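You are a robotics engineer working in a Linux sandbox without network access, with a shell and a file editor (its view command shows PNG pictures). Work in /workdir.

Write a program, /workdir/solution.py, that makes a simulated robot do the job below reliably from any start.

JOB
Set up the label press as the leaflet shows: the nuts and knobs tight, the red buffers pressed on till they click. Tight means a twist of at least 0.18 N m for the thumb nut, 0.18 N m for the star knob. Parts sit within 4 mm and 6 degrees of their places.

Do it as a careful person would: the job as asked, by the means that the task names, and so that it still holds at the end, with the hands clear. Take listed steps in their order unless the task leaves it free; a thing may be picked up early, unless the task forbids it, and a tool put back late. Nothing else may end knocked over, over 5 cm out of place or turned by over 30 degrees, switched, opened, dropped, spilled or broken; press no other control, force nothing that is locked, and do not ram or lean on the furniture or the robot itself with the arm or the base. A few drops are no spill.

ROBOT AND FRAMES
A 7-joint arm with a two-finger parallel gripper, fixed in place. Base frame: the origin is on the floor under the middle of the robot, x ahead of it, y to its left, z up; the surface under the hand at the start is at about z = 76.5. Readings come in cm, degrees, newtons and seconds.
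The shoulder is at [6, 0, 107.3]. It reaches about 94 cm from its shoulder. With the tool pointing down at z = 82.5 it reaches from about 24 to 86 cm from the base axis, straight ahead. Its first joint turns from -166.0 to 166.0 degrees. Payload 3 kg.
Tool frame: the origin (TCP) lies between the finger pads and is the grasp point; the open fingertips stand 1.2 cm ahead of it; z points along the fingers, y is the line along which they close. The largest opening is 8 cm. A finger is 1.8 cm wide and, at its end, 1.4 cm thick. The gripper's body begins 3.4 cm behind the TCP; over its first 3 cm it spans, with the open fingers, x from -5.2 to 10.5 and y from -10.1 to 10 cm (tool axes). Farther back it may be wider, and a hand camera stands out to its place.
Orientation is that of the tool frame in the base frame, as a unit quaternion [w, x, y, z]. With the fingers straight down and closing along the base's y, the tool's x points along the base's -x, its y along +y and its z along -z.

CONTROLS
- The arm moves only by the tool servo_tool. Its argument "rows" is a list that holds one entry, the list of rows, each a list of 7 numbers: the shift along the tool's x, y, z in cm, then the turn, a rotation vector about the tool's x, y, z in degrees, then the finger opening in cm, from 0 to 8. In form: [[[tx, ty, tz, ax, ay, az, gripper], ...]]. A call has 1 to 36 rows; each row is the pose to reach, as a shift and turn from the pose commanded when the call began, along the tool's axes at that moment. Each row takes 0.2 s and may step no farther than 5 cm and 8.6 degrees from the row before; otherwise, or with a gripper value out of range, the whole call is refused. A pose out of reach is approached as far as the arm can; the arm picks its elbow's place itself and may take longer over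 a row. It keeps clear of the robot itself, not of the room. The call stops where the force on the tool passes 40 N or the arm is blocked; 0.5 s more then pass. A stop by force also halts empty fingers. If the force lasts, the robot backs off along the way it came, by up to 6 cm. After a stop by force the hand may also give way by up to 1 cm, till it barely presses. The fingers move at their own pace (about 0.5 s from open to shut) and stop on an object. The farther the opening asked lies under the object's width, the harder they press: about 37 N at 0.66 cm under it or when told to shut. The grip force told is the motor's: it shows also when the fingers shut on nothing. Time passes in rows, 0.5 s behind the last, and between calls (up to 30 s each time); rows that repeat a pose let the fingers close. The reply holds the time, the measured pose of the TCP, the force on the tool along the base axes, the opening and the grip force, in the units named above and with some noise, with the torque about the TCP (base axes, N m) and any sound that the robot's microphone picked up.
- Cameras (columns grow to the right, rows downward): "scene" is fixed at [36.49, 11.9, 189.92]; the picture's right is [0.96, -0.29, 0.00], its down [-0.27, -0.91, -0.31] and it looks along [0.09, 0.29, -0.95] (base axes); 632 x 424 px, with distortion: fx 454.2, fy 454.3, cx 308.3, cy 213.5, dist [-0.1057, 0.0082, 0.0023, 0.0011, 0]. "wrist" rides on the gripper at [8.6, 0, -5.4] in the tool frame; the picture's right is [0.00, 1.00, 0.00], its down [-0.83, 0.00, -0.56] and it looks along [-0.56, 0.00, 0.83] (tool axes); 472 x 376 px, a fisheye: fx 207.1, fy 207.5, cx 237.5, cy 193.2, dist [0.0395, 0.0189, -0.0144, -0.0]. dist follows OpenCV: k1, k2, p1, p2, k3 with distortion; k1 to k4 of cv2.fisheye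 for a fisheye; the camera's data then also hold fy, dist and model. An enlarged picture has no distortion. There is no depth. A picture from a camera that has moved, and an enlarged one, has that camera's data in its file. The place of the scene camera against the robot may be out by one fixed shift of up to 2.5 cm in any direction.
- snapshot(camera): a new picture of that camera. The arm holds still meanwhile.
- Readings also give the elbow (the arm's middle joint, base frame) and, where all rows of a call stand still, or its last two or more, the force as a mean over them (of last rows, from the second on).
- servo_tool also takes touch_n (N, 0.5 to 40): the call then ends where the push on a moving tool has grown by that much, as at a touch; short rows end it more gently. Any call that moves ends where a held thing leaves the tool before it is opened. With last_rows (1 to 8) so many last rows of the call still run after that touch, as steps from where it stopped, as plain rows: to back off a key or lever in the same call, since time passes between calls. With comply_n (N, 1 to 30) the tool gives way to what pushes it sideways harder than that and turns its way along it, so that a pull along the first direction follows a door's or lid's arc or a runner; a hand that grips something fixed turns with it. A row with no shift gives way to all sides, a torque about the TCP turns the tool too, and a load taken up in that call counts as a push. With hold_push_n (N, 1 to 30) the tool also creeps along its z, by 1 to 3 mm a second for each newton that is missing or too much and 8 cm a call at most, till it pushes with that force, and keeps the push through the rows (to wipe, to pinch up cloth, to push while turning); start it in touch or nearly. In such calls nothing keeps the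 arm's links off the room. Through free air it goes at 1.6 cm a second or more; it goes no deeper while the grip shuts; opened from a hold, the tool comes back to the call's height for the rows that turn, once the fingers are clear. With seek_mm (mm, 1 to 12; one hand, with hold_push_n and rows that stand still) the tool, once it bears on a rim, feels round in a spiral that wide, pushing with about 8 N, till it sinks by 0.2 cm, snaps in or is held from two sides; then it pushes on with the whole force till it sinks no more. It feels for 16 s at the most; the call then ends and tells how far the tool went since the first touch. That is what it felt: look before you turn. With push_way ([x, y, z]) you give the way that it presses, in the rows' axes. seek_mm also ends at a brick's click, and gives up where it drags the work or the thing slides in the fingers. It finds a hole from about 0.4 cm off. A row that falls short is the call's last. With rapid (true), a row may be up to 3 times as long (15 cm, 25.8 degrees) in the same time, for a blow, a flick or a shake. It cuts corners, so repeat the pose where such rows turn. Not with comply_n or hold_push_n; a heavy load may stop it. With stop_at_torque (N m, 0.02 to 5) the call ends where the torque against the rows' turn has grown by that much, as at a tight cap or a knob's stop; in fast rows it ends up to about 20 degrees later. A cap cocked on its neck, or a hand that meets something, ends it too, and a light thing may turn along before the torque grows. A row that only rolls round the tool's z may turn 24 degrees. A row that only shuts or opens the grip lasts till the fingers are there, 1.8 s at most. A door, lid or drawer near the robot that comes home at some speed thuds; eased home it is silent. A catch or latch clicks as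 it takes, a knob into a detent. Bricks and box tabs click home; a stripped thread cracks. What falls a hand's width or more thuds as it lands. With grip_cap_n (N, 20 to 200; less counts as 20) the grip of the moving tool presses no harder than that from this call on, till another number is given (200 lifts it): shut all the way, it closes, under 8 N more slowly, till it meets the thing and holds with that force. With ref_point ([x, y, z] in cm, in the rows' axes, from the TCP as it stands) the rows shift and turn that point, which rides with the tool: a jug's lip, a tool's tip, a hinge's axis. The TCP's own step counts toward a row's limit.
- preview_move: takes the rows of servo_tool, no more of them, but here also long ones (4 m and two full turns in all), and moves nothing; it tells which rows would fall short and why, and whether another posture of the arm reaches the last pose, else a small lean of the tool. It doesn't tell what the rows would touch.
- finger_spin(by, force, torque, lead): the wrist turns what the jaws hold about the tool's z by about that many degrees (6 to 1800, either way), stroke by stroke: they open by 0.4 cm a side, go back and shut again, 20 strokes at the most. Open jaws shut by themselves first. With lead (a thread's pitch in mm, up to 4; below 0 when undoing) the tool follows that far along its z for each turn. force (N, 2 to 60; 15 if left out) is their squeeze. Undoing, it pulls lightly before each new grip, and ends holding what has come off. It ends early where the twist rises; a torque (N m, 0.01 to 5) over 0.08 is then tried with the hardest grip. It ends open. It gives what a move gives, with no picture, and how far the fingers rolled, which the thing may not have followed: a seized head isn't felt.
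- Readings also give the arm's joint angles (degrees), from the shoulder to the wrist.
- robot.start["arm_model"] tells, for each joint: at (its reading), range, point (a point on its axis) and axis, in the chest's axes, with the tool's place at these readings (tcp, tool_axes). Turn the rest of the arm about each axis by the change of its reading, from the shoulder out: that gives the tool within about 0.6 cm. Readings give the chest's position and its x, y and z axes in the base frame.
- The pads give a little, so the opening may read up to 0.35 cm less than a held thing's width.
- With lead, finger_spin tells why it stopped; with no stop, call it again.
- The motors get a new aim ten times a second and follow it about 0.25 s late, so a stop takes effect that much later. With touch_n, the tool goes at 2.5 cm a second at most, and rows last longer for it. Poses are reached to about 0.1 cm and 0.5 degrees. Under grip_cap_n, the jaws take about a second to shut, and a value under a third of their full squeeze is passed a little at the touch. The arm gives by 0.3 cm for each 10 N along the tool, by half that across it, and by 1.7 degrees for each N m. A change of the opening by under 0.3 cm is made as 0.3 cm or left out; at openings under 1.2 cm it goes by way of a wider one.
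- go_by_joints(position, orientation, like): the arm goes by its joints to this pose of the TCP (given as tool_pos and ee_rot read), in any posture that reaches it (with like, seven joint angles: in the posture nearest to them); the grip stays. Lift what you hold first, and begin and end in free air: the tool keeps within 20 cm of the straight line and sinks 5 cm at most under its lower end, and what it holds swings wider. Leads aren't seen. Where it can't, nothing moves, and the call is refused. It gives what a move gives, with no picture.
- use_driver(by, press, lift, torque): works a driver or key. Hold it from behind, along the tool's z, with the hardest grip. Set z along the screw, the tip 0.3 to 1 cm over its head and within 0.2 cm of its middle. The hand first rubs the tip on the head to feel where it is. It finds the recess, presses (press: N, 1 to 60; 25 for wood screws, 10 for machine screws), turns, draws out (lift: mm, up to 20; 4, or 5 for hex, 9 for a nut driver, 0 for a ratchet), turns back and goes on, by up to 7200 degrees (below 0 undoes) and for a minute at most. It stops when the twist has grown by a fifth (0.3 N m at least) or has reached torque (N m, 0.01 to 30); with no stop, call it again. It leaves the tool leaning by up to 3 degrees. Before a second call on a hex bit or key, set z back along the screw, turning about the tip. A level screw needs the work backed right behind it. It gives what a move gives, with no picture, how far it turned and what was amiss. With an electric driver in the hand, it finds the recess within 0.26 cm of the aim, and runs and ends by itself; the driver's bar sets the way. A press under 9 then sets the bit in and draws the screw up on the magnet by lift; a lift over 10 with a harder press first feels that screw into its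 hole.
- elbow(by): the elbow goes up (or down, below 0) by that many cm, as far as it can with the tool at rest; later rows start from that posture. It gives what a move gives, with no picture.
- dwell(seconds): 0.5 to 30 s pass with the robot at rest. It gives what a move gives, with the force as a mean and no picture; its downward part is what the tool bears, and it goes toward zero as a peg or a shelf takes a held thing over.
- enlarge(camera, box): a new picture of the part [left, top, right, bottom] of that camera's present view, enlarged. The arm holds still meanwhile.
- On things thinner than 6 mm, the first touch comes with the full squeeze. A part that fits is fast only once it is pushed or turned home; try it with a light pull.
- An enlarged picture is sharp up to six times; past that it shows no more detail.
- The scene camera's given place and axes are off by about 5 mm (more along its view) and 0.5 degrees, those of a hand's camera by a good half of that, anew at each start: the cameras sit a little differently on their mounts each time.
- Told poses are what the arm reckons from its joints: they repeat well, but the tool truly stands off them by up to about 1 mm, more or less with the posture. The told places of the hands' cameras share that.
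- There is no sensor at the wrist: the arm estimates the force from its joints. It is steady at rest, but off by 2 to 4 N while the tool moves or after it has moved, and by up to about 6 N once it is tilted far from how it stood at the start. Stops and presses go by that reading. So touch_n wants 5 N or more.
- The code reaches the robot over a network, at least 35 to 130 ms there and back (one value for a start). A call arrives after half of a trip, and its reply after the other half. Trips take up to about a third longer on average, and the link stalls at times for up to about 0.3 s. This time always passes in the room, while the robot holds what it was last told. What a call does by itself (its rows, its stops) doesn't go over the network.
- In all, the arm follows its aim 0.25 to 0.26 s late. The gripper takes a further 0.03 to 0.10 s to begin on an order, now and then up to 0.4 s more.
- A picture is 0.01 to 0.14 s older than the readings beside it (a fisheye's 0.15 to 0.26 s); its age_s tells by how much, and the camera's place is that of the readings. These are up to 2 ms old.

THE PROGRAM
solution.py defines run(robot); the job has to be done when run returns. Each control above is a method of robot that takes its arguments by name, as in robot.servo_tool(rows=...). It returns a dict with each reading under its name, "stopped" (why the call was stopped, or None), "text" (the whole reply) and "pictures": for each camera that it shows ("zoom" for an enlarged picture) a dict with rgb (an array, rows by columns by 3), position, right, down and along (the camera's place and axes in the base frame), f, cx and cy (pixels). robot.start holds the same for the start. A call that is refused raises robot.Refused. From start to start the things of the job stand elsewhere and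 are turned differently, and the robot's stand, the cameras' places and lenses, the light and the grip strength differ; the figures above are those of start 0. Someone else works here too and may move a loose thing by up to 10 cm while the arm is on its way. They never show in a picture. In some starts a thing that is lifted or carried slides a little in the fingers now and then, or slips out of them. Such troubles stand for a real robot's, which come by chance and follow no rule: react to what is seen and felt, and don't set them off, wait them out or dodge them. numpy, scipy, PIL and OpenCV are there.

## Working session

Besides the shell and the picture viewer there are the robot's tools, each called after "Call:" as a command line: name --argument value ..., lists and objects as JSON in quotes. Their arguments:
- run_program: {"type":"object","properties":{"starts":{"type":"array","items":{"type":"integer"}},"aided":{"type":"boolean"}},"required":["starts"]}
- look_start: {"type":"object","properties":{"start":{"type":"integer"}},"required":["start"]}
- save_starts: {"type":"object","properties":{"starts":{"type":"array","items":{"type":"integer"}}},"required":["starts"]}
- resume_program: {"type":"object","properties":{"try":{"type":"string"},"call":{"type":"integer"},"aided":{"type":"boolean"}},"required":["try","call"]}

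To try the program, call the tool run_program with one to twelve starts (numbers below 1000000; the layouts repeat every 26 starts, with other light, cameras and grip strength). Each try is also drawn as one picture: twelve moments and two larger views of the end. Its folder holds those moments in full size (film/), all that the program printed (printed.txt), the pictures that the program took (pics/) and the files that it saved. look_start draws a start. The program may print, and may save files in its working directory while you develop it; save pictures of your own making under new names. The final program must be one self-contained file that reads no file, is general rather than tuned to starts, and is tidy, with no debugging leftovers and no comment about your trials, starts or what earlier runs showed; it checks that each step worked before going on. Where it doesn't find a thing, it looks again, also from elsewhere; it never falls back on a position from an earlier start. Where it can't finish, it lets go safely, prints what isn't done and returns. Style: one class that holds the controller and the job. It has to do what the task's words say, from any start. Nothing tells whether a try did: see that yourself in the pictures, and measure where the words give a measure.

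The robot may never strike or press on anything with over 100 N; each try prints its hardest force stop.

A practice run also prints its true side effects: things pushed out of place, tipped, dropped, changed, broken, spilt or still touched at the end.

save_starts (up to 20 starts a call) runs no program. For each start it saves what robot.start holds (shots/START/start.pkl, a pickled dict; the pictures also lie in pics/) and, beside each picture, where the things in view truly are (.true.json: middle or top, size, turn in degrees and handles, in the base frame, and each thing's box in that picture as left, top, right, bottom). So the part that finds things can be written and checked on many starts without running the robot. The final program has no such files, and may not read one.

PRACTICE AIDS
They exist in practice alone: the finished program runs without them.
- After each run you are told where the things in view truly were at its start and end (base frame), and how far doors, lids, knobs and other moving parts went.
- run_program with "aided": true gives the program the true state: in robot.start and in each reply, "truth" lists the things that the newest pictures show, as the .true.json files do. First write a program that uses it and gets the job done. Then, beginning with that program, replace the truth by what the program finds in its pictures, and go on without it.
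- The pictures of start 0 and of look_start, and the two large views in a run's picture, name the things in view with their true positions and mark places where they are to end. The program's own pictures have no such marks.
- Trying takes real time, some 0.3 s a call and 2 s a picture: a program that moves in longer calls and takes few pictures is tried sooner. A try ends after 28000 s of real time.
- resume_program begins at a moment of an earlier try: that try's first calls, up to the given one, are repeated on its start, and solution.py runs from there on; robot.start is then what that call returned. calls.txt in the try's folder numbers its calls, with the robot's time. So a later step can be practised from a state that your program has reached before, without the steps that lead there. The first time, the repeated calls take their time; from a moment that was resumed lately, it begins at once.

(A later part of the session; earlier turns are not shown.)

View /workdir/runs/030_start19/film.png

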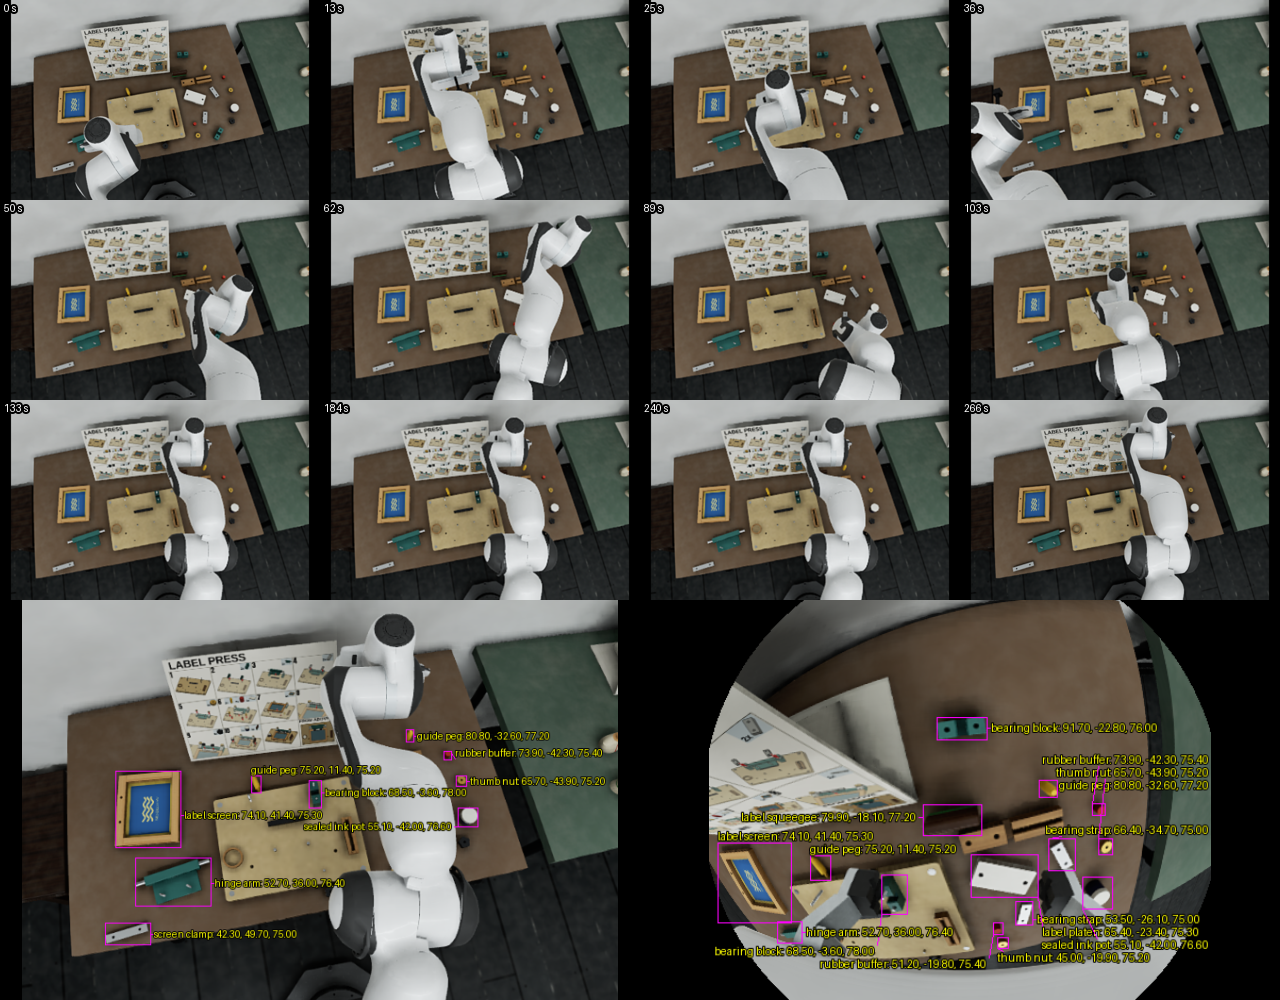

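View /workdir/runs/030_start24/film.png

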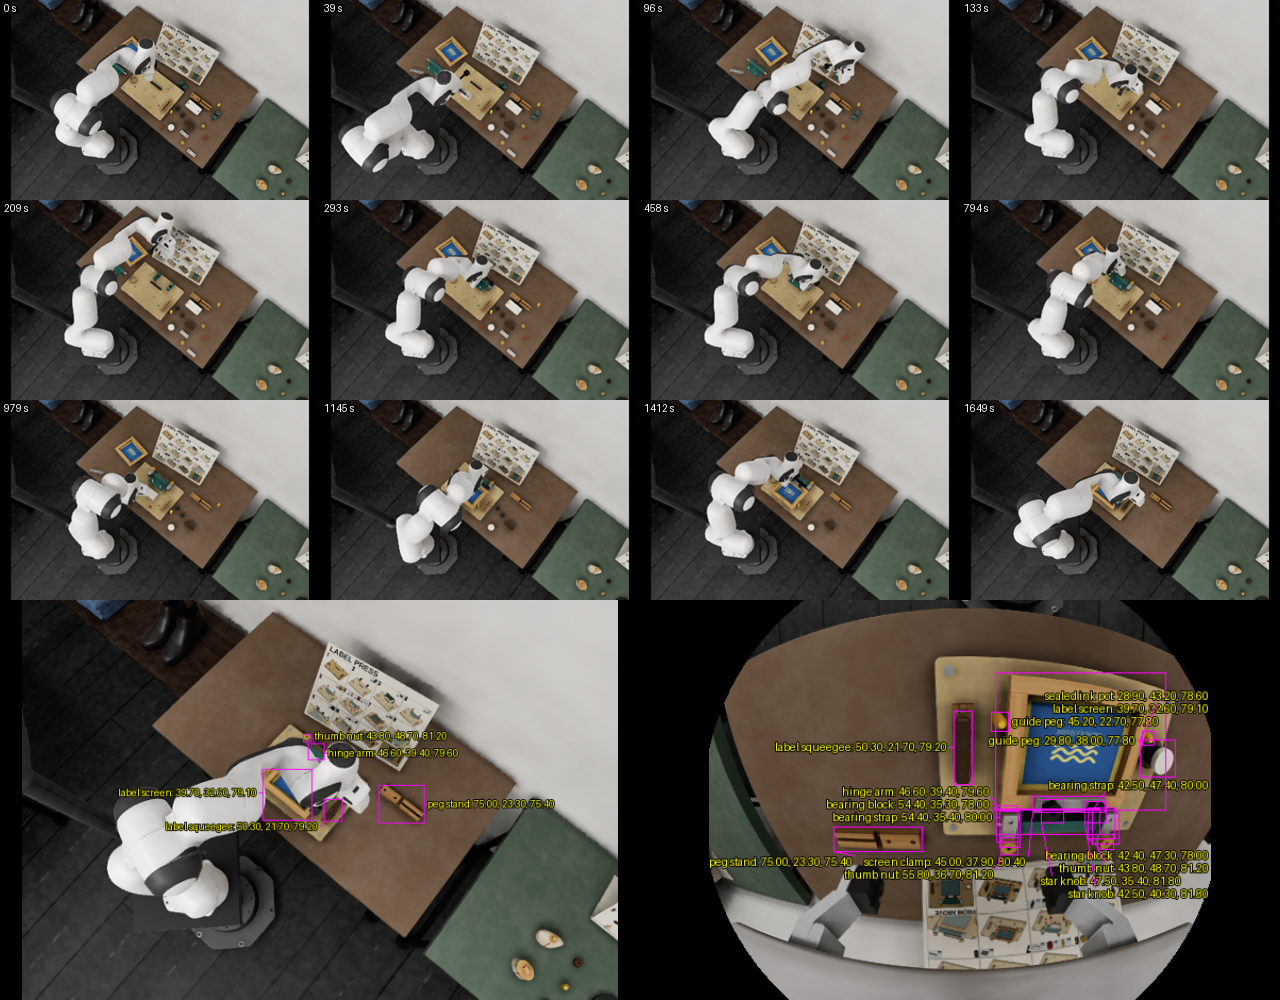

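```bash
cd /workdir && ls runs/030_start19 runs/030_start19/pics | head -80 && cat runs/030_start19/calls.txt | cut -c1-150 | sed -n 1,110p
```

```text
runs/030_start19:
calls.txt
film
film.png
pics
printed.txt
solution.py

runs/030_start19/pics:
000_scene.json
000_scene.png
000_wrist.json
000_wrist.png
001_wrist.json
001_wrist.png
004_wrist.json
004_wrist.png
007_wrist.json
007_wrist.png
008_zoom.json
008_zoom.png
010_wrist.json
010_wrist.png
011_zoom.json
011_zoom.png
014_wrist.json
014_wrist.png
015_zoom.json
015_zoom.png
017_wrist.json
017_wrist.png
018_zoom.json
018_zoom.png
021_wrist.json
021_wrist.png
022_zoom.json
022_zoom.png
024_wrist.json
024_wrist.png
025_zoom.json
025_zoom.png
030_wrist.json
030_wrist.png
034_zoom.json
034_zoom.png
038_zoom.json
038_zoom.png
044_zoom.json
044_zoom.png
048_zoom.json
048_zoom.png
052_zoom.json
052_zoom.png
055_zoom.json
055_zoom.png
059_zoom.json
059_zoom.png
063_zoom.json
063_zoom.png
070_zoom.json
070_zoom.png
081_zoom.json
081_zoom.png
085_zoom.json
085_zoom.png
090_zoom.json
090_zoom.png
093_zoom.json
093_zoom.png
098_zoom.json
098_zoom.png
101_zoom.json
101_zoom.png
106_zoom.json
106_zoom.png
109_zoom.json
109_zoom.png
114_zoom.json
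114_zoom.png
117_zoom.json
1 0.1 s snapshot
2 0.5 s preview_move
3 3.2 s servo_tool
4 3.3 s snapshot
5 7.0 s servo_tool
6 7.1 s snapshot
7 7.2 s enlarge
8 10.8 s servo_tool
9 10.9 s snapshot
10 11.0 s enlarge
11 12.8 s servo_tool
12 12.8 s snapshot
13 12.9 s enlarge
14 16.3 s servo_tool
15 16.4 s snapshot
16 16.5 s enlarge
17 20.0 s servo_tool
18 20.1 s snapshot
19 20.1 s enlarge
20 21.7 s servo_tool
21 21.8 s snapshot
22 21.9 s enlarge
23 25.2 s servo_tool
24 25.4 s preview_move
25 27.7 s servo_tool
26 27.8 s snapshot
27 30.7 s preview_move
28 34.5 s servo_tool
29 34.5 s enlarge
30 36.2 s preview_move
31 39.6 s servo_tool
32 39.7 s enlarge
33 42.0 s preview_move
34 49.6 s servo_tool
35 53.2 s servo_tool
36 53.2 s enlarge
37 55.1 s preview_move
38 57.6 s servo_tool
39 57.7 s enlarge
40 59.7 s preview_move
41 62.3 s servo_tool
42 62.4 s enlarge
43 63.4 s preview_move
44 66.5 s servo_tool
45 66.6 s enlarge
46 72.3 s preview_move
47 76.3 s servo_tool
48 76.4 s enlarge
49 77.2 s preview_move
50 83.4 s servo_tool
51 83.4 s enlarge
52 86.4 s servo_tool
53 87.8 s servo_tool
54 89.1 s servo_tool
55 89.3 s preview_move
56 92.9 s servo_tool
57 93.0 s enlarge
58 94.2 s servo_tool
59 95.2 s servo_tool
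60 96.4 s servo_tool
61 102.6 s servo_tool
62 103.8 s servo_tool
63 105.6 s servo_tool
64 106.8 s servo_tool
65 107.9 s servo_tool
66 108.0 s enlarge
67 109.1 s preview_move
68 113.3 s servo_tool
69 113.4 s enlarge
70 132.6 s servo_tool
71 132.8 s preview_move
72 134.9 s servo_tool
73 135.0 s enlarge
74 137.2 s preview_move
75 139.4 s servo_tool
76 139.5 s enlarge
77 158.0 s servo_tool
78 158.2 s preview_move
79 160.3 s servo_tool
80 160.4 s enlarge
81 162.4 s preview_move
82 164.6 s servo_tool
83 164.7 s enlarge
84 184.1 s servo_tool
85 184.2 s preview_move
86 186.4 s servo_tool
87 186.5 s enlarge
88 188.9 s preview_move
89 191.1 s servo_tool
90 191.3 s enlarge
91 210.6 s servo_tool
92 210.8 s preview_move
93 213.1 s servo_tool
94 213.1 s enlarge
95 215.3 s preview_move
96 217.5 s servo_tool
97 217.6 s enlarge
98 239.8 s servo_tool
99 240.0 s preview_move
100 242.2 s servo_tool
101 242.2 s enlarge
102 244.2 s preview_move
103 246.4 s servo_tool
104 246.4 s enlarge
105 265.9 s servo_tool
```

```bash
cd /workdir && cat src/a_geo.py | sed -n 150,330p
```

```text
    """A level closed edge; radius is a number or a function of the angle."""
    at = radius if callable(radius) else lambda angle: radius + 0 * angle
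    count = int(np.clip(2 * np.pi * at(0.0) / SPACING, 24, 60))
    angle = (np.arange(count) + 0.5) * 2 * np.pi / count

    def point(a):
        return np.column_stack([x + at(a) * np.cos(a), y + at(a) * np.sin(a), z + 0 * a])
    return shape(edges=[(point(angle), unit(point(angle + 0.01) - point(angle - 0.01)))])


def frame(xs, ys, z, trim=0.12):
    corners = [(xs[0], ys[0], z), (xs[1], ys[0], z), (xs[1], ys[1], z), (xs[0], ys[1], z)]
    return shape(*[line(a, b, trim) for a, b in zip(corners, corners[1:] + corners[:1])])


def solid(corners):
    """The convex body round some points, without marked edges."""
    corners = np.array(corners, float)
    faces = np.unique(ConvexHull(corners).equations.round(6) + 0.0, axis=0)
    return shape(solids=[Record(corners=corners, normals=faces[:, :3], offsets=-faces[:, 3])])


def brick(xs, ys, zs):
    return solid(list(itertools.product(xs, ys, zs)))


def box(xs, ys, zs, trim=0.12):
    posts = [line((x, y, zs[0]), (x, y, zs[1])) for x in xs for y in ys] if trim < 0.3 else []
    return shape(brick(xs, ys, zs), frame(xs, ys, zs[0], trim), frame(xs, ys, zs[1], trim), *posts)


def cushion(xs, ys, zs, radius):
    """A box with rounded edges."""
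    core = [np.array(c) for c in itertools.product(*[(a + radius, b - radius) for a, b in (xs, ys, zs)])]
    sides = [(a, b, radius, radius) for a, b in itertools.combinations(core, 2) if (a != b).sum() == 1]
    return shape(solid([c + radius * way for c in core for way in (*np.eye(3), *-np.eye(3))]), sides=sides)


def drum(x, y, zs, radius, top=None):
    """An upright cylinder, or a cone if it has another radius at its top, without marked edges."""
    return solid([(x + r * np.cos(angle), y + r * np.sin(angle), z)
                  for r, z in zip((radius, top or radius), zs) for angle in np.arange(12) * np.pi / 6])


def rod(x, y, zs, radius, top=None):
    side = (np.array([x, y, zs[0]], float), np.array([x, y, zs[1]], float), radius, top or radius)
    return shape(drum(x, y, zs, radius, top), sides=[side])


def skin(boxes, grow, spacing):
    """Points all over the faces of some boxes."""
    out = []
    for spans in boxes:
        ticks = [np.linspace(a - grow, b + grow, int((b - a + 2 * grow) / spacing) + 2) for a, b in spans]
        grid = np.stack(np.meshgrid(*ticks, indexing="ij"), -1)
        inner = np.zeros(grid.shape[:3], bool)
        inner[1:-1, 1:-1, 1:-1] = True
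        out.append(grid[~inner])
    return np.vstack(out)


def body_points(item):
    """Points all over a shape's convex pieces."""
    out = []
    for s in item.solids:
        points = skin([list(zip(s.corners.min(0), s.corners.max(0)))], 0, 0.3)
        out += [s.corners, points[(points @ s.normals.T < s.offsets + 0.02).all(1)]]
    return np.vstack(out)


def outline(item, eye):
    """Points and directions of all edges of a shape, for an eye given in the shape's frame."""
    points, tangents = [p for p, _ in item.edges], [t for _, t in item.edges]
    for a, b, ra, rb in item.sides:
        axis, length = unit(b - a), np.linalg.norm(b - a)
        away = (eye - a) - ((eye - a) @ axis) * axis
        lean = (ra + (rb - ra) * ((eye - a) @ axis) / length) / max(np.linalg.norm(away), 1e-6)
        if abs(lean) < 0.95:
            share = np.linspace(0.08, 0.92, int(np.clip(length / SPACING + 0.37, 3, 20)))[:, None]
            for sign in (1, -1):
                out = lean * unit(away) + sign * np.sqrt(1 - lean ** 2) * np.cross(axis, unit(away))
                points.append((a + ra * out) * (1 - share) + (b + rb * out) * share)
                tangents.append(np.tile(unit(b - a + (rb - ra) * out), (len(share), 1)))
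    return np.vstack(points), np.vstack(tangents)


def hidden(points, eye, solids, grow):
    """Which points lie behind or inside the solids, each grown by that much."""
    out = np.zeros(len(points), bool)
    rays = eye - points
    for s in solids:
        gap, rate = s.offsets + grow - points @ s.normals.T, rays @ s.normals.T
        reach = gap / np.where(np.abs(rate) < 1e-9, 1e-9, rate)
        enter = np.where(rate <= -1e-9, reach, 0).max(1).clip(0)
        out |= enter < np.where(rate > -1e-9, reach, 1).min(1).clip(None, 1)
    return out


# ---------------------------------------------------------------- fitting shapes to pictures


def find_edges(view, item, T, reach, screens=()):
    """Looks for the visible edges of a shape at pose T within reach (cm) of where they should be."""
    eye = apply(inverse(T), view.T[:3, 3])
    points, tangents = outline(item, eye)
    world = apply(T, points)
    pixels = project(view, world)
    seen = in_picture(view, pixels, 4) & ~hidden(points, eye, item.solids, -0.02)
    seen &= ~hidden(world, view.T[:3, 3], screens, 0.08)
    along = project(view, apply(T, points + 0.01 * tangents)) - pixels
    scale = view.f[0] / apply(inverse(view.T), world)[:, 2].clip(1)
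    index = np.flatnonzero(seen & (np.linalg.norm(along, axis=1) > 0.002 * scale))
    along, pixels, scale = unit(along[index]), pixels[index], scale[index]
    across = along[:, ::-1] * (1, -1)
    found = Record(view=view, index=index, points=points[index], across=across, scale=scale,
                   pixels=pixels, strength=np.zeros(len(index)))
    if len(index) == 0:
        return found
    span = np.clip(reach * scale, 2.0, 60.0)
    steps = np.arange(-np.ceil(span.max()) - 2, np.ceil(span.max()) + 2.1, 0.5)
    grid = (pixels[:, None, None] + steps[None, :, None, None] * across[:, None, None]
            + np.array([-2.0, -1.0, 0.0, 1.0, 2.0])[None, None, :, None] * along[:, None, None])
    light = sample(view.light, grid).mean(2)
    slope, contrast = (np.linalg.norm(p[:, 4:] - p[:, :-4], axis=2) for p in (light, np.sqrt(light ** (1 / GAMMA) + 8)))
    steps = steps[2:-2]
    peak = (slope >= np.roll(slope, 1, 1)) & (slope >= np.roll(slope, -1, 1)) & (np.abs(steps) <= span[:, None])
    merit = peak * np.minimum(contrast, 2.0 + 0.1 * contrast) * np.exp(-(steps / span[:, None]) ** 2)
    best, rows = merit.argmax(1).clip(1, len(steps) - 2), np.arange(len(index))
    left, middle, right = (slope[rows, best + k] for k in (-1, 0, 1))
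    offset = steps[best] + 0.25 * np.clip((left - right) / np.minimum(left - 2 * middle + right, -1e-6), -1, 1)
    found.pixels = pixels + offset[:, None] * across
    found.strength = np.where(merit[rows, best] > 0, np.clip((contrast[rows, best] - 0.3) / 0.9, 0, 1), 0)
    return found


def fit(views, item, T, spread, reaches, axes=np.eye(3), screens=(), mount_spread=None):
    """Fits the pose of a shape to its edges in pictures, and with mount_spread the camera's mount too.

    spread says how far the pose may be off: shifts along the axes, then turns about them.
    The result's support is the share of the visible edges that were found in their place, and its evidence
    is how many more were found than missed.
    """
    sigma = np.maximum(np.r_[spread, np.zeros(6) if mount_spread is None else mount_spread], 1e-5)
    start, cameras, x = T, [view.T for view in views], np.zeros(12)
    for reach in reaches:
        normal, pull, found, total = np.diag(sigma ** -2.0), -x / sigma ** 2, 0.0, 0
        for view in views:
            edges = find_edges(view, item, T, reach, [*screens, *view.hand])
            world = apply(T, edges.points)
            local = apply(inverse(view.T), world)
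            misses = [((to_pixels(view, local + step) - edges.pixels) * edges.across).sum(1) / edges.scale
                      for step in np.vstack([np.zeros(3), 1e-3 * np.eye(3)])]
            miss, slope = misses[0], (np.array(misses[1:]) - misses[0]).T / 1e-3
            outward = slope @ view.T[:3, :3].T
            rates = np.hstack([outward @ axes, np.radians(np.cross(world - T[:3, 3], outward)) @ axes,
                               -slope, -np.radians(np.cross(local, slope))])
            weight = edges.strength / (1 + (miss / np.maximum(reach / 2, 0.8 / edges.scale)) ** 2) ** 2
            weight *= 10 / max(len(miss), 40) / (0.015 ** 2 + (0.25 / edges.scale) ** 2)
            normal += (rates.T * weight) @ rates
            pull -= (rates.T * weight) @ miss
            found += edges.strength @ (np.abs(miss) < 0.04 + 0.7 / edges.scale)
            total += len(miss)
        x += np.linalg.solve(normal, pull)
        T = pose(start[:3, 3] + axes @ x[:3], axes @ x[3:6]) @ turned_only(start)
        if mount_spread is not None:
            for view, camera in zip(views, cameras):
                view.T = camera @ pose(x[6:9], x[9:])
    return Record(T=T, support=found / max(total, 1), found=found, evidence=2 * found - total,
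                  change=x[:6],  # dev
                  mount=pose(x[6:9], x[9:]))
```

```bash
cd /workdir && cat src/b_models.py
```

```text
# ---------------------------------------------------------------- the press and its parts
# The board's frame lies in the middle of its top, with x along it and y toward the hinge.
# A part's frame lies in the middle of its underside.

BOARD_THICKNESS = 2.0
SIDES = (1, -1)


def span(half, middle=0.0):
    return middle - half, middle + half


def pin(x, y, zs, radius, tip, chamfer):
    return shape(rod(x, y, (zs[0], zs[1] - chamfer), radius), loop(x, y, zs[1], tip))


def holes(places, z, radius):
    return shape(*[loop(x, y, z, radius) for x, y in places])


def disc(zs, radius):
    return shape(rod(0, 0, zs, radius), loop(0, 0, zs[0], radius), loop(0, 0, zs[1], radius))


def board_shape():
    pieces = [brick(span(18.46), span(13.46), (-BOARD_THICKNESS, 0)), frame(span(18.46), span(13.46), 0, 1.2),
              box(span(4.97), (3.43, 4.59), (0, 1.15)),
              drum(-15.2, -3, (0, 0.91), 2.59), loop(-15.2, -3, 0.91, 2.59), loop(-15.2, -3, 0.91, 2.12)]
    for s in SIDES:
        pieces += [holes([(16.79 * s, 11.77), (16.79 * s, -11.81)], 0.12, 0.685), loop(10.84 * s, -6.02, 0, 0.44),
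                   pin(8.5 * s, 11.4, (0, 4.65), 0.3, 0.25, 0.05), pin(8.5 * s, 7.6, (0, 3.8), 0.3, 0.17, 0.12),
                   pin(4.3 * s, -3, (0, 1.1), 0.4, 0.277, 0.12), pin(7 * s, -10.5, (0, 0.9), 0.3, 0.175, 0.12),
                   box(span(0.445, 15.2 + 0.855 * s), span(4.8, -3), (0, 1.6))]
    return shape(*pieces)


def block_shape():
    pieces = [brick(span(1.1), span(3.1), (0, 1.58)), frame(span(1.1), span(3.1), 0),
              holes([(0, 1.9), (0, -1.9)], 3.0, 0.33)]
    for s in SIDES:
        pieces += [brick(span(1.1), (0.65 * s, 3.1 * s), (0, 2.96)), line((-1.1, 3.1 * s, 2.96), (1.1, 3.1 * s, 2.96)),
                   line((1.1 * s, -0.65, 1.58), (1.1 * s, 0.65, 1.58))]
        for x in span(1.1):
            pieces += [line((x, 0.8 * s, 2.96), (x, 3.1 * s, 2.96)), line((x, 3.1 * s, 0), (x, 3.1 * s, 2.96)),
                       line((x, 0.65 * s, 1.58), (x, 0.65 * s, 2.8))]
    return shape(*pieces)


def arm_shape():
    lying = pose((0, 2.8, 0.9), (0, 90, 0))
    pieces = [box(span(7.27), (1.55, 3.85), (0, 1.8)), brick(span(6), (-3.82, 1.55), (0, 0.56))]
    pieces += [line((-6, -3.82, z), (6, -3.82, z)) for z in (0, 0.56)]
    for s in SIDES:
        pieces += [moved(lying, shape(rod(0, 0, sorted((7.27 * s, 10 * s)), 0.5), loop(0, 0, 10 * s, 0.5))),
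                   pin(3.5 * s, -2.2, (0.56, 3.8), 0.3, 0.25, 0.05)]
        pieces += [line((6 * s, -3.82, z), (6 * s, 1.55, z)) for z in (0, 0.56)]
    return shape(*pieces)


def screen_bars():
    return shape(*[brick(span(10), ys, (0, 1.55)) for ys in ((-8.6, -6.62), (6.38, 8.6))],
                 *[brick((8 * s, 10 * s), span(8.6), (0, 1.55)) for s in SIDES])


def screen_shape():
    return shape(screen_bars(), brick(span(8), (-6.62, 6.38), (0, 0.08)), frame(span(10), span(8.6), 0),
                 frame(span(10), span(8.6), 1.55), frame(span(8), (-6.62, 6.38), 1.55),
                 frame(span(7.02), (-5.69, 5.47), 0.08), holes([(3.5, 7.5), (-3.5, 7.5)], 1.58, 0.335))


def knob_shape():
    def lobes(angle):
        return 1.375 + 0.133 * np.cos(5 * angle)
    return shape(drum(0, 0, (0.6, 1.8), 1.3), loop(0, 0, 1.8, lobes), loop(0, 0, 0.6, lobes),
                 loop(0, 0, 1.8, 0.33), loop(0, 0, 0, 0.33), disc((0, 0.6), 0.8))


def slab(half_x, half_y, height, places, radius, trim=0.12):
    return shape(box(span(half_x), span(half_y), (0, height), trim), holes(places, height, radius),
                 holes(places, 0, radius))


def leaflet_shape(low, high):
    """A level slice of the leaflet's wedge; its frame lies in the middle of its front foot."""
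    corners = [(21 * s, y, z) for s in SIDES for z in (low, high) for y in (0.51 * z, 19.3 - 0.21 * z)]
    return shape(solid(corners), *[line(corners[i], corners[j]) for i, j in ((0, 4), (0, 1), (0, 2), (4, 5), (4, 6))])


def grip(point, across, width, depth, cost=0.0):
    """A place to take a thing: the fingers close along across (None: any way square to its axis) on that width.

    The faces that they meet reach as far as depth round the point.
    """
    return Record(point=np.array(point, float), across=across, width=width, depth=depth, cost=cost)


def end_grips(x, height, depth):
    """Grips for a flat thing that has fallen on its side, by which it can be stood on its end."""
    return [grip((x * s, 0, height / 2), Z, height, depth, 6) for s in SIDES]


def kind(name, item, colours, period, falls=(), grips=(), bulk=None, zones=()):
    """A kind of thing. It looks the same every period degrees (0: round) and may lie turned by each of falls.

    It is looked for by the colours before the comma and may show those behind it too. Of two zones,
    the second shows only the latter.
    """
    corners = np.vstack([s.corners for s in item.solids])
    middle = (corners.min(0) + corners.max(0)) / 2
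    rests = []
    for turn in [(0, 0, 0), *falls]:
        turned = pose(turn=turn) @ pose(-middle)
        rests.append(Record(T=pose((0, 0, -apply(turned, corners)[:, 2].min())) @ turned,
                            period=period if np.linalg.norm(turn) in (0, 180) else 360))
    return Record(name=name, shape=item, solids=(bulk or item).solids, period=period, rests=rests, grips=grips,
                  overturns=[OVER, (0, 180, 0)] if OVER in falls else [],
                  key=colours.split(",")[0].split(), colours=colours.replace(",", "").split(), corners=corners,
                  middle=middle, size=np.ptp(corners, axis=0), points=body_points(item) if grips else None,
                  zones=[body_points(zone) for zone in zones or [item] if grips])


X, Y, Z = np.eye(3)
OVER, ON_X, ON_Y = (180, 0, 0), (0, 90, 0), (90, 0, 0)
BOARD = kind("board", board_shape(), "board", 180)
BOARD_RIM = frame(span(18.46), span(13.46), 0, 1.2)
STAND = kind("stand", box(span(8.5), span(1.8), (0, 1.85)), "wood, brown", 180)
LEAFLET = kind("leaflet", leaflet_shape(0, 5), "white, grey board wood teal blue", 360,
               bulk=shape(*[leaflet_shape(z, z + 2.2) for z in np.arange(0, 26, 2.2)]))
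PARTS = {part.name: part for part in (
    kind("screen", screen_shape(), "blue, wood yellow board", 360, (),
         [grip((0, 7.49, 0.8), Y, 2.2, 0.8), grip((0, -7.61, 0.8), Y, 2.0, 0.8, 6)]
         + [grip((9 * s, y, 0.8), X, 2.0, 0.8, 6 + abs(y) / 4) for s in SIDES for y in (0, -4, 4)],
         zones=(brick(span(7.02), (-5.69, 5.47), (0, 0.08)), screen_bars())),
    kind("arm", arm_shape(), "teal, white grey", 360, (OVER,),
         [grip((x, 2.7, 1.0), Y, 2.3, 0.85, abs(x)) for x in (0, 3, -3)]),
    kind("platen", slab(5.5, 2.8, 1.56, [(4.3, 0), (-4.3, 0)], 0.44, 0.6), "white, grey", 180, (ON_Y,),
         [grip((x, 0, 0.8), Y, 5.6, 0.8, abs(x)) for x in (0, 2.5, -2.5, 4.6, -4.6)] + end_grips(4.3, 1.56, 1.0)),
    kind("clamp", slab(5.5, 1.0, 0.98, [(3.5, 0), (-3.5, 0)], 0.33), "white, grey", 180, (ON_Y,),
         [grip((x, 0, 0.5), Y, 2.0, 0.55, abs(x)) for x in (0, 3, -3, 4.8, -4.8)] + end_grips(4.3, 0.98, 1.0)),
    kind("squeegee", shape(cushion(span(4), span(0.89), (2.05, 5.42), 0.44), box(span(4), span(0.28), (0, 2.6))),
         "brown green, wood", 180, (ON_Y,),
         [grip((x, 0, 4.0), Y, 1.8, 1.2, abs(x)) for x in (0, 1.5, -1.5, 3, -3)] + end_grips(2.7, 5.42, 0.9)),
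    kind("block", block_shape(), "teal", 180, (OVER, ON_X, ON_Y),
         [grip((0, 0, 1.7), Y, 6.2, 1.1), grip((0, 0, 1.3), X, 2.2, 0.4, 0.5)]
         + [grip((0, y * s, 1.7), X, 2.2, 1.1, cost) for s in SIDES for y, cost in ((1.9, 1), (2.9, 7))]),
    kind("pot", shape(rod(0, 0, (0, 3.2), 1.98), loop(0, 0, 0, 1.98), disc((3.2, 4.18), 2.1)), "white blue, grey",
         0, (OVER, ON_X), [grip((0, 0, 3.2), None, 4.2, 1.0)]),
    kind("strap", slab(1.1, 3.1, 0.98, [(0, 1.9), (0, -1.9)], 0.33), "white, grey", 180, (ON_X,),
         [grip((0, 0, 0.5), Y, 6.2, 0.55), grip((0, 0, 0.5), X, 2.2, 0.55, 0.2)]
         + [grip((0, y * s, 0.5), X, 2.2, 0.55, cost) for s in SIDES for y, cost in ((1.9, 1.5), (2.9, 7))]),
    kind("peg", shape(disc((0, 1.35), 0.4), rod(0, 0, (1.35, 4.55), 0.75), rod(0, 0, (4.55, 5.4), 0.75, 0.4),
                      loop(0, 0, 1.35, 0.75), loop(0, 0, 5.4, 0.4)), "yellow", 0, (ON_X,),
         [grip((0, 0, 3.3), None, 1.5, 0.75), grip((0, 0, 4.35), None, 1.5, 0.75, 2),
          grip((0, 0, 2.7), Z, 5.4, 0.4, 5)]),
    kind("knob", knob_shape(), "grey", 72, (OVER, ON_X),
         [grip((0, 0, 1.2), upright(0, 0, 0, yaw)[:3, 0], 2.8, 0.6) for yaw in range(0, 360, 72)]),
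    kind("nut", shape(disc((0.52, 1.52), 1.24), disc((0, 0.52), 0.8), holes([(0, 0)], 1.52, 0.33),
                      holes([(0, 0)], 0, 0.33)), "yellow", 0, (OVER, ON_X), [grip((0, 0, 1.0), None, 2.55, 0.5)]),
    kind("buffer", shape(disc((0, 1.8), 0.8), holes([(0, 0)], 0, 0.3)), "red", 0, (OVER, ON_X),
         [grip((0, 0, 1.2), None, 1.6, 0.6), grip((0, 0, 0.6), None, 1.6, 0.6, 2)]),
)}

# The leaflet's steps: a part, what it sits on, and its place (x, y, z, yaw) in that thing's frame.
STEPS = [
    *[("block", "board", (8.5 * s, 9.5, 0, 0)) for s in SIDES],
    ("arm", "board", (0, 6.7, 1.2, 0)),
    *[("strap", "board", (8.5 * s, 9.5, 3.0, 0)) for s in SIDES],
    *[("nut", "board", (8.5 * s, 11.4, 4.0, 0)) for s in SIDES],
    ("platen", "board", (0, -3, 0, 0)),
    *[("buffer", "board", (7 * s, -10.5, 0, 0)) for s in SIDES],
    *[("peg", "board", (10.84 * s, -6.02, -1.35, 0)) for s in SIDES],
    ("screen", "arm", (0, -9.7, 0.6, 0)),
    ("clamp", "arm", (0, -2.2, 2.2, 0)),
    *[("knob", "arm", (3.5 * s, -2.2, 3.2, 0)) for s in SIDES],
    ("pot", "board", (-15.2, -3, 0, 0)),
    ("squeegee", "board", (15.2, -3, 0, 90)),
]


# ---------------------------------------------------------------- the hand and the arm

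LENS = np.array([[0, -0.8271, -0.562, 8.63], [1, 0, 0, 0], [0, -0.562, 0.8271, -5.37], [0, 0, 0, 1]])
SHOULDER = np.array([6.0, 0.0, 107.3])
UPPER_ARM, FOREARM = 32.7, 39.3
WRIST_REACH = 71.6
ROLL_SPAN = 155.0
CLEAR_SIGHT = 14.0
PICTURE_SIZE = np.array([472, 376])
PALM = np.s_[345:372, 150:320]


def hand_pose(point, yaw, tilt=0.0):
    """The tool at a point, its camera side toward yaw and raised by tilt, the fingers closing level."""
    return upright(*point, yaw) @ pose(turn=(0, -tilt, 0)) @ pose(turn=(180, 0, 0))


def eye_pose(point, distance, yaw, tilt, sight=CLEAR_SIGHT):
    """The tool pose from which the camera sees a point clear of the fingers."""
    T = hand_pose((0, 0, 0), yaw, tilt)
    ray = np.array([-np.sin(np.radians(sight)), 0, np.cos(np.radians(sight))])
    T[:3, 3] = point - T[:3, :3] @ (distance * ray + LENS[:3, 3])
    return T


def hand_yaw(T):
    return heading(T[:3, 1]) + 90.0


def hand_tilt(T):
    return heading((-T[2, 2], T[2, 0]))


def hand_lean(T):
    return float(np.degrees(np.arccos(np.clip(-T[2, 2], -1, 1))))


def finger_boxes(opening):
    """The fingers from their tips back, as spans along the tool's x, y and z."""
    steps = [(-0.15, 1.45, -1.0, 1.2), (0.8, 2.0, -1.7, -0.2), (1.2, 2.6, -2.5, -1.0), (1.6, 3.2, -3.4, -1.8)]
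    return [(span(0.95), sorted((s * (opening / 2 + a), s * (opening / 2 + b))), (top, tip))
            for s in SIDES for a, b, top, tip in steps]


BODY_BOXES = [(span(2.7), span(10.2), (-5.5, -3.4)), (span(3.3), span(10.2), (-10.5, -5.5)),
              ((-5.2, -2.4), span(2.2), (-8.0, -3.4)), ((6.7, 10.6), span(1.7), (-8.5, -3.4)),
              ((3.0, 8.0), span(1.2), (-11.0, -6.0)), (span(5.0), span(5.0), (-27.0, -10.5))]


@functools.lru_cache(None)
def finger_skin(opening):
    return skin(finger_boxes(opening), 0.05, 0.35)


BODY_SKIN = np.vstack([skin(BODY_BOXES[:-1], 0.3, 0.7), skin(BODY_BOXES[-1:], 0.5, 1.5)])
HOUSING_SKIN = 6.5 * unit(skin([(span(1), span(1), span(1))], 0, 0.25))


def wrist_of(T):
    """The middle of the wrist for a tool pose, and the hand's roll against the arm (0: camera toward the base)."""
    along = T[:3, 2]
    back = T[:3, 3] - 20.7 * along
    outward = unit((back - SHOULDER) - ((back - SHOULDER) @ along) * along)
    roll = heading((-outward @ T[:3, 0], np.cross(outward, T[:3, 0]) @ along))
    return back - 8.8 * outward, wrap(roll - 45.0) + 45.0


def overbend(T, wrist):
    """By how much the hand points farther up than the forearm; the wrist bends only a little that way."""
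    way = wrist - SHOULDER
    length = np.clip(np.linalg.norm(way), 10, UPPER_ARM + FOREARM - 0.1)
    opening = np.arccos((FOREARM ** 2 + length ** 2 - UPPER_ARM ** 2) / (2 * FOREARM * length))
    droop = opening - np.arctan2(way[2], np.hypot(*way[:2])) + np.radians(12.1)
    return float(np.degrees(np.arcsin(T[:3, 2] @ (np.sin(droop) * unit(way * (1, 1, 0)) + np.cos(droop) * Z))))


def in_reach(T, slack=0.0):
    wrist, roll = wrist_of(T)
    return (26 < np.linalg.norm(wrist - SHOULDER) < WRIST_REACH + slack and abs(roll - 45) < ROLL_SPAN + 20 * slack
            and overbend(T, wrist) < 22 + 20 * slack)


def between(start, goal, pace=4.3):
    """Poses from after start to goal, pace apart at most, turning the way round that the last joint allows."""
    swing = wrap(heading(goal[:3, 3] - SHOULDER) - heading(start[:3, 3] - SHOULDER))
    rough = swing + wrist_of(goal)[1] - wrist_of(start)[1]
    turn = rough + wrap(hand_yaw(goal) - hand_yaw(start) - rough)
    rest = turn_of(inverse(pose(turn=(0, 0, turn)) @ start) @ goal)
    shift = goal[:3, 3] - start[:3, 3]
    count = int(max(np.linalg.norm(shift) / pace, (abs(turn) + np.linalg.norm(rest)) / 7.5)) + 1
    return [pose(start[:3, 3] + share * shift, (0, 0, share * turn)) @ turned_only(start) @ pose(turn=share * rest)
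            for share in np.arange(1, count + 1) / count]


def raised(T, height):
    return pose((0, 0, height)) @ T


# ---------------------------------------------------------------- room to move
# A relief is a map of the heights of everything on the table.

CELL = 0.25
MAP_CORNER = np.array([-70.0, -130.0])
MAP_SIZE = (1040, 820)


def paint(size, outlines):
    mask = np.zeros(size, np.uint8)
    for corners in outlines:
        cv2.fillConvexPoly(mask, cv2.convexHull(np.clip(16 * corners, -4e5, 4e5).astype(np.int32)), 1, shift=4)
    return mask


def disk(radius):
    return cv2.getStructuringElement(cv2.MORPH_ELLIPSE, (2 * int(radius + 0.5) + 1,) * 2)


def solids_of(thing):
    return moved(thing.T, shape(solids=thing.part.solids)).solids


def relief_of(things, floor):
    relief = np.full(MAP_SIZE, floor, np.float32)
    for s in (s for thing in things for s in solids_of(thing)):
        at = (s.corners[:, :2] - MAP_CORNER) / CELL
        low, high = at.min(0).astype(int).clip(0), at.max(0).astype(int).clip(0) + 2
        patch = relief[low[1]:high[1], low[0]:high[0]]
        inside, up = paint(patch.shape, [at - low]) > 0, s.normals[:, 2] > 0.5
        places = MAP_CORNER + CELL * (low + np.argwhere(inside)[:, ::-1])
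        heights = (s.offsets[up] - places @ s.normals[up, :2].T) / s.normals[up, 2]
        patch[inside] = np.maximum(patch[inside], heights.min(1, initial=s.corners[:, 2].max()))
    return relief


def map_cells(points):
    column, row = np.moveaxis(np.rint((points[..., :2] - MAP_CORNER) / CELL).astype(int), -1, 0)
    return row.clip(0, MAP_SIZE[0] - 1), column.clip(0, MAP_SIZE[1] - 1)


def headroom(relief, points):
    return float((points[:, 2] - relief[map_cells(points)]).min())


def finger_points(T, opening):
    return apply(T, finger_skin(round(opening, 1)))


def hand_points(T, opening):
    return np.vstack([finger_points(T, opening), apply(T, BODY_SKIN), wrist_of(T)[0] + HOUSING_SKIN])
```

```bash
cd /workdir && cat dev/hooks.py dev/build.py dev/util.py dev/t23.py dev/x8.py; ls dev
```

```text
# ======== development hooks
import pickle, base64, traceback, time as _time, sys as _s
_fit = fit
_LOG = dict(n=0, last=None)
def _draw(view, items, screens=()):
    im = np.ascontiguousarray(view.rgb[:, :, ::-1])
    for item, T in items:
        e = find_edges(view, item, T, 0.01, [*view.hand, *screens])
        if len(e.index):
            for p in project(view, apply(T, e.points)):
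                cv2.circle(im, (int(p[0] * 16), int(p[1] * 16)), 12, (255, 0, 255), -1, cv2.LINE_AA, 4)
    return im
def _slim(v):
    return {k: x for k, x in vars(v).items() if k != "light"}
def fit(views, item, T, *a, **k):
    out = _fit(views, item, T, *a, **k)
    who = _s._getframe(1).f_code.co_name
    if who == "<listcomp>" and _s._getframe(2).f_code.co_name == "confirm": who = "confirm"
    if who == "confirm":
        if _LOG.get("conf") == _LOG["n"]: return out
        _LOG["conf"] = _LOG["n"]; who = "pick"
    if who not in ("judge", "study_board", "<genexpr>", "<listcomp>", "fittest") and views:
        name = next((n for n, p in PARTS.items() if p.shape is item), "x")
        tag = "f%03d_%s_%s" % (_LOG["n"], who, name)
        cv2.imwrite(tag + ".jpg", _draw(views[-1], [(item, out.T)], k.get("screens", a[3] if len(a) > 3 else ())))
        pickle.dump(dict(views=[_slim(v) for v in views], name=name, T=T, a=a, k=k, out=out, tool=_LOG["job"].tool, truth=_LOG.get("truth")), open(tag + ".pkl", "wb"))
    return out
class _Counter:
    def __init__(s, robot): s._r = robot
    def __getattr__(s, n):
        x = getattr(s._r, n)
        if n in ("start", "Refused"): return x
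        def call(**k):
            _LOG["n"] += 1
            r = x(**k)
            open("log.txt", "a").write("%d %s %s -> %s\n" % (_LOG["n"], n, {a: (len(b[0]) if a == "rows" else b) for a, b in k.items()}, " | ".join(l for l in r.get("text", "").split("\n") if not l.startswith(("chest", "elbow")))[:900]))
            if r.get("truth"): _LOG["truth"] = r["truth"]
            return r
        return call
def _pack(job):
    d = {k: v for k, v in vars(job).items() if k not in ("robot", "troubles", "reply", "things", "board", "held", "tool")}
    def one(t): return {**{k: v for k, v in vars(t).items() if k not in ("cover",)}, "part": t.part.name}
    d["things"] = [one(t) for t in job.things]
    d["held"] = one(job.held) if job.held else None
    d["ground"] = None if job.ground is None else cv2.convexHull(cv2.findNonZero(job.ground.astype(np.uint8)))[:, 0]
    d["n"] = _LOG["n"]
    return d
def _unpack(job, d):
    kinds = {**PARTS, "board": BOARD, "stand": STAND, "leaflet": LEAFLET}
    d = dict(d); _LOG["n"] = d.pop("n")
    def one(t): return Record(**{**t, "part": kinds[t["part"]]})
    vars(job).update(d); job.__dict__.setdefault("puzzles", [])
    job.things = [one(t) for t in d["things"]]
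    job.held = one(d["held"]) if d["held"] else None
    job.ground = None if d["ground"] is None else paint(MAP_SIZE, [d["ground"].astype(float)]) > 0
    job.board = job.things[0]
class DevPress(LabelPress):
    def save(self, tag):
        pickle.dump(_pack(self), open("state_%03d_%s.pkl" % (_LOG["n"], tag), "wb"))
    def get_bearings(self):
        return self.ground is not None or super().get_bearings()
    def install(self, name, *a):
        print("STEP", self.done, name, "t", self.reply["time"], "call", _LOG["n"], "cpu %.0f" % _time.process_time())
        self.save("step%d" % self.done)
        return super().install(name, *a)
    def tighten(self, *a):
        print("TIGHTEN", self.done, "t", self.reply["time"], "call", _LOG["n"])
        self.save("tighten%d" % self.done)
        return super().tighten(*a)
    def sits_at(self, thing, *a):
        out = super().sits_at(thing, *a)
        v = _LOG["view"]
        cv2.imwrite("f%03d_sits_%s.jpg" % (_LOG["n"], thing.part.name), _draw(v, [(thing.part.shape, thing.T)]))
        return out
    def close_up(self, *a):
        _LOG["view"] = super().close_up(*a)
        return _LOG["view"]
    def recover(self):
        self.save("recover")
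        return super().recover()
    def enlarge(self, *a):
        _LOG["view"] = super().enlarge(*a)
        return _LOG["view"]
    def scan(self, point, *a, **k):
        before = _pack(self); t = _time.process_time(); _LOG["view"] = None
        out = super().scan(point, *a, **k)
        v = _LOG["view"]
        if v is None: print("   no view for scan"); return out
        cv2.imwrite("f%03d_scan.jpg" % _LOG["n"], _draw(v, [(t.part.shape, t.T) for t in self.things if not t.fixed]))
        pickle.dump(dict(view=_slim(v), before=before, truth=_LOG.get("truth"), point=point, cpu=_time.process_time() - t), open("f%03d_scan.pkl" % _LOG["n"], "wb"))
        return out
    def examine(self, part, point, hints=()):
        global find_propped
        before, real = _pack(self), find_propped
        def spy(part, tops, *a):
            t = _time.process_time(); out = real(part, tops, *a)
            cv2.imwrite("f%03d_examine_%s.jpg" % (_LOG["n"], part.name), np.hstack([_draw(top.view, [(part.shape, out.T)], a[2]) for top in tops]))
            pickle.dump(dict(views=[_slim(top.view) for top in tops], before=before, name=part.name, point=point, hints=list(hints), out=out, truth=_LOG.get("truth"), cpu=_time.process_time() - t), open("f%03d_examine.pkl" % _LOG["n"], "wb"))
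            return out
        find_propped = spy
        try: out = super().examine(part, point, hints)
        finally: find_propped = real
        print("     truth", [(t["centre"], t.get("tilt")) for t in _LOG.get("truth") or [] if part.name in t["name"] and np.linalg.norm(np.array(t["centre"]) - point) < 20])
        return out
_print = print
def print(*a, **k):
    if "file" not in k:
        _print(*a, file=open("out.txt", "a"))
        if not str(a[0]).startswith(("Setback", "Not done", "The label")): return
    _print(*a, **k)
def run(robot):
    real = robot
    if STATE:
        d = pickle.loads(base64.b64decode(STATE))
        start = dict(robot.start); start["pictures"] = {"wrist": d.pop("wrist")}
        robot = _Counter(robot); robot.start = start
        if "ee_rot" not in start: start.update(real.dwell(seconds=0.5), pictures=start["pictures"])
        job = DevPress(robot); _LOG["job"] = job; _unpack(job, d); job.read(start)
    else:
        job = DevPress(_Counter(robot)); _LOG["job"] = job
    try:
        experiment(job) if "experiment" in globals() else job.work()
    finally:
        job.save("end")
"""build.py [final] | [state.pkl] [experiment.py]"""
import sys,pickle,base64,re,numpy as np
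src=''.join(open(f'/workdir/src/{n}.py').read() for n in ('a_geo','b_models','c_vision','d_job'))
a=sys.argv[1:]
hooks=open('/workdir/dev/hooks.py').read()
if a and a[0]=='final':
    out=''.join(l for l in src.splitlines(True) if not l.rstrip().endswith('# dev'))
else:
    state=None
    if a and a[0].endswith('.pkl'):
        d=pickle.load(open(a.pop(0),'rb')); w=dict(pickle.load(open('/workdir/shots/0/start.pkl','rb'))['pictures']['wrist']); w['rgb']=np.zeros((4,4,3),np.uint8); d['wrist']=w
        state=base64.b64encode(pickle.dumps(d)).decode(); print('resume at call',d['n'])
    out=src+hooks+f'\nSTATE = {state!r}\n'+(open(a[0]).read() if a else '')
open('/workdir/solution.py','w').write(out)
open('/workdir/dev/lib.py','w').write(src+'\nimport pickle\n_LOG={}\n'+hooks[hooks.index('def _pack'):hooks.index('class DevPress')])
compile(out,'solution','exec')
import sys,pickle,json,glob,time
sys.path.insert(0,'/workdir/dev')
from mont import mont
import cv2, numpy as np
def drawfit(view,items,scale=1,colour=(255,0,255),screens=()):
    import solution as S
    im=np.ascontiguousarray(view.rgb[:,:,::-1])
    if scale!=1: im=cv2.resize(im,None,fx=scale,fy=scale,interpolation=cv2.INTER_CUBIC)
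    for item,T in items:
        e=S.find_edges(view,item,T,0.01,[*view.hand,*screens])
        if len(e.index):
            for p in S.project(view,S.apply(T,e.points)):
                cv2.circle(im,(int(round(((p[0]+.5)*scale-.5)*16)),int(round(((p[1]+.5)*scale-.5)*16))),10,colour,-1,cv2.LINE_AA,4)
    return im
def truth(s):
    import solution as S
    th={}
    for c in ('scene','wrist'):
        for t in json.load(open(f'/workdir/shots/{s%26}/pics/000_{c}.true.json'))['things']: th[(t['name'],tuple(t['centre']))]=t
    out=[]
    for (n,c),t in th.items():
        k=n.split()[-1]
        out.append((k,S.upright(c[0],c[1],74.38,t['yaw']),t))
    return out
def hullmask(view,solids,T):
    import solution as S
    m=np.zeros(view.rgb.shape[:2],np.uint8)
    for s in solids:
        w=S.apply(T,s.corners)
        if S.apply(S.inverse(view.T),w)[:,2].min()<1: continue
        cv2.fillConvexPoly(m,cv2.convexHull((S.project(view,w)*16).astype(np.int32)),1,shift=4)
    return m
def loadview(v):
    import lib as S
    v=S.Record(**v); v.light=cv2.GaussianBlur(v.rgb.astype(np.float32)**S.GAMMA,(0,0),0.7); return v
def loadjob(path):
    import lib as S
    class R: Refused=KeyError; start=pickle.load(open('/workdir/shots/0/start.pkl','rb'))
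    job=S.LabelPress(R); S._unpack(job,pickle.load(open(path,'rb'))); return job
import sys,time; sys.path.insert(0,'dev')
from util import *
from lib import *
for f,name in (('runs/027_start132/state_139_step1.pkl','block'),('runs/026_start104/state_170_step4.pkl','strap')):
    job=loadjob(f); th=job.loose(name)[0]
    print(name,middle_of(th).round(1),np.linalg.norm((middle_of(th)-SHOULDER)[:2]).round(1))
    t=time.time(); p=job.plan_drag(th); print(p and (p.cost,p.T[:3,3].round(1),hand_tilt(p.T),p.shift.round(1)),time.time()-t)
def experiment(job):
    STEPS[:] = STEPS[:job.done + 1]
    job.work()
base.py
board0.pkl
build.py
collect.py
colours.pkl
colours.py
d_job_v1.py
e1.py
e2.py
e3.py
e4.py
ed.py
fit_board.py
fit_board2.py
fit_parts.py
fitdims.py
geo.py
hooks.py
ims.pkl
lib.py
m1.png
m2.png
m3.png
m4.png
maps.py
mont.py
pick.py
show.py
t1.py
t10.py
t11.py
t12.py
t13.py
t14.py
t15.py
t16.py
t17.py
t18.py
t19.py
t2.py
t20.py
t21.py
t22.py
t23.py
t24.py
t25.py
t3.py
t4.py
t5.py
t6.py
t7.py
t8.py
t9.py
testplan.py
testrec.py
util.py
view0.py
x1.py
x10.py
x2.py
x3.py
x4.py
x5.py
x6.py
x7.py
x8.py
x9.py
```

```bash
cd /workdir && export OMP_NUM_THREADS=1 OPENBLAS_NUM_THREADS=1 && python3 dev/build.py && ls runs/030_start19/pics | tail -30 | tr '\n' ' '; ls runs/030_start19/film; python3 - <<'E'
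import cv2,numpy as np,glob
fs=['runs/030_start19/pics/%s_zoom.png'%n for n in ('085','090','093','052')]
ims=[cv2.resize(cv2.imread(f),(600,600)) for f in fs]
cv2.imwrite('dev/m1.png',np.vstack([np.hstack(ims[:2]),np.hstack(ims[2:])]))
E
```

```text
059_zoom.json 059_zoom.png 063_zoom.json 063_zoom.png 070_zoom.json 070_zoom.png 081_zoom.json 081_zoom.png 085_zoom.json 085_zoom.png 090_zoom.json 090_zoom.png 093_zoom.json 093_zoom.png 098_zoom.json 098_zoom.png 101_zoom.json 101_zoom.png 106_zoom.json 106_zoom.png 109_zoom.json 109_zoom.png 114_zoom.json 114_zoom.png 117_zoom.json 117_zoom.png 122_zoom.json 122_zoom.png 125_zoom.json 125_zoom.png 00_0s.png
01_13s.png
02_25s.png
03_36s.png
04_50s.png
05_62s.png
06_89s.png
07_103s.png
08_133s.png
09_184s.png
10_240s.png
11_266s.png
```

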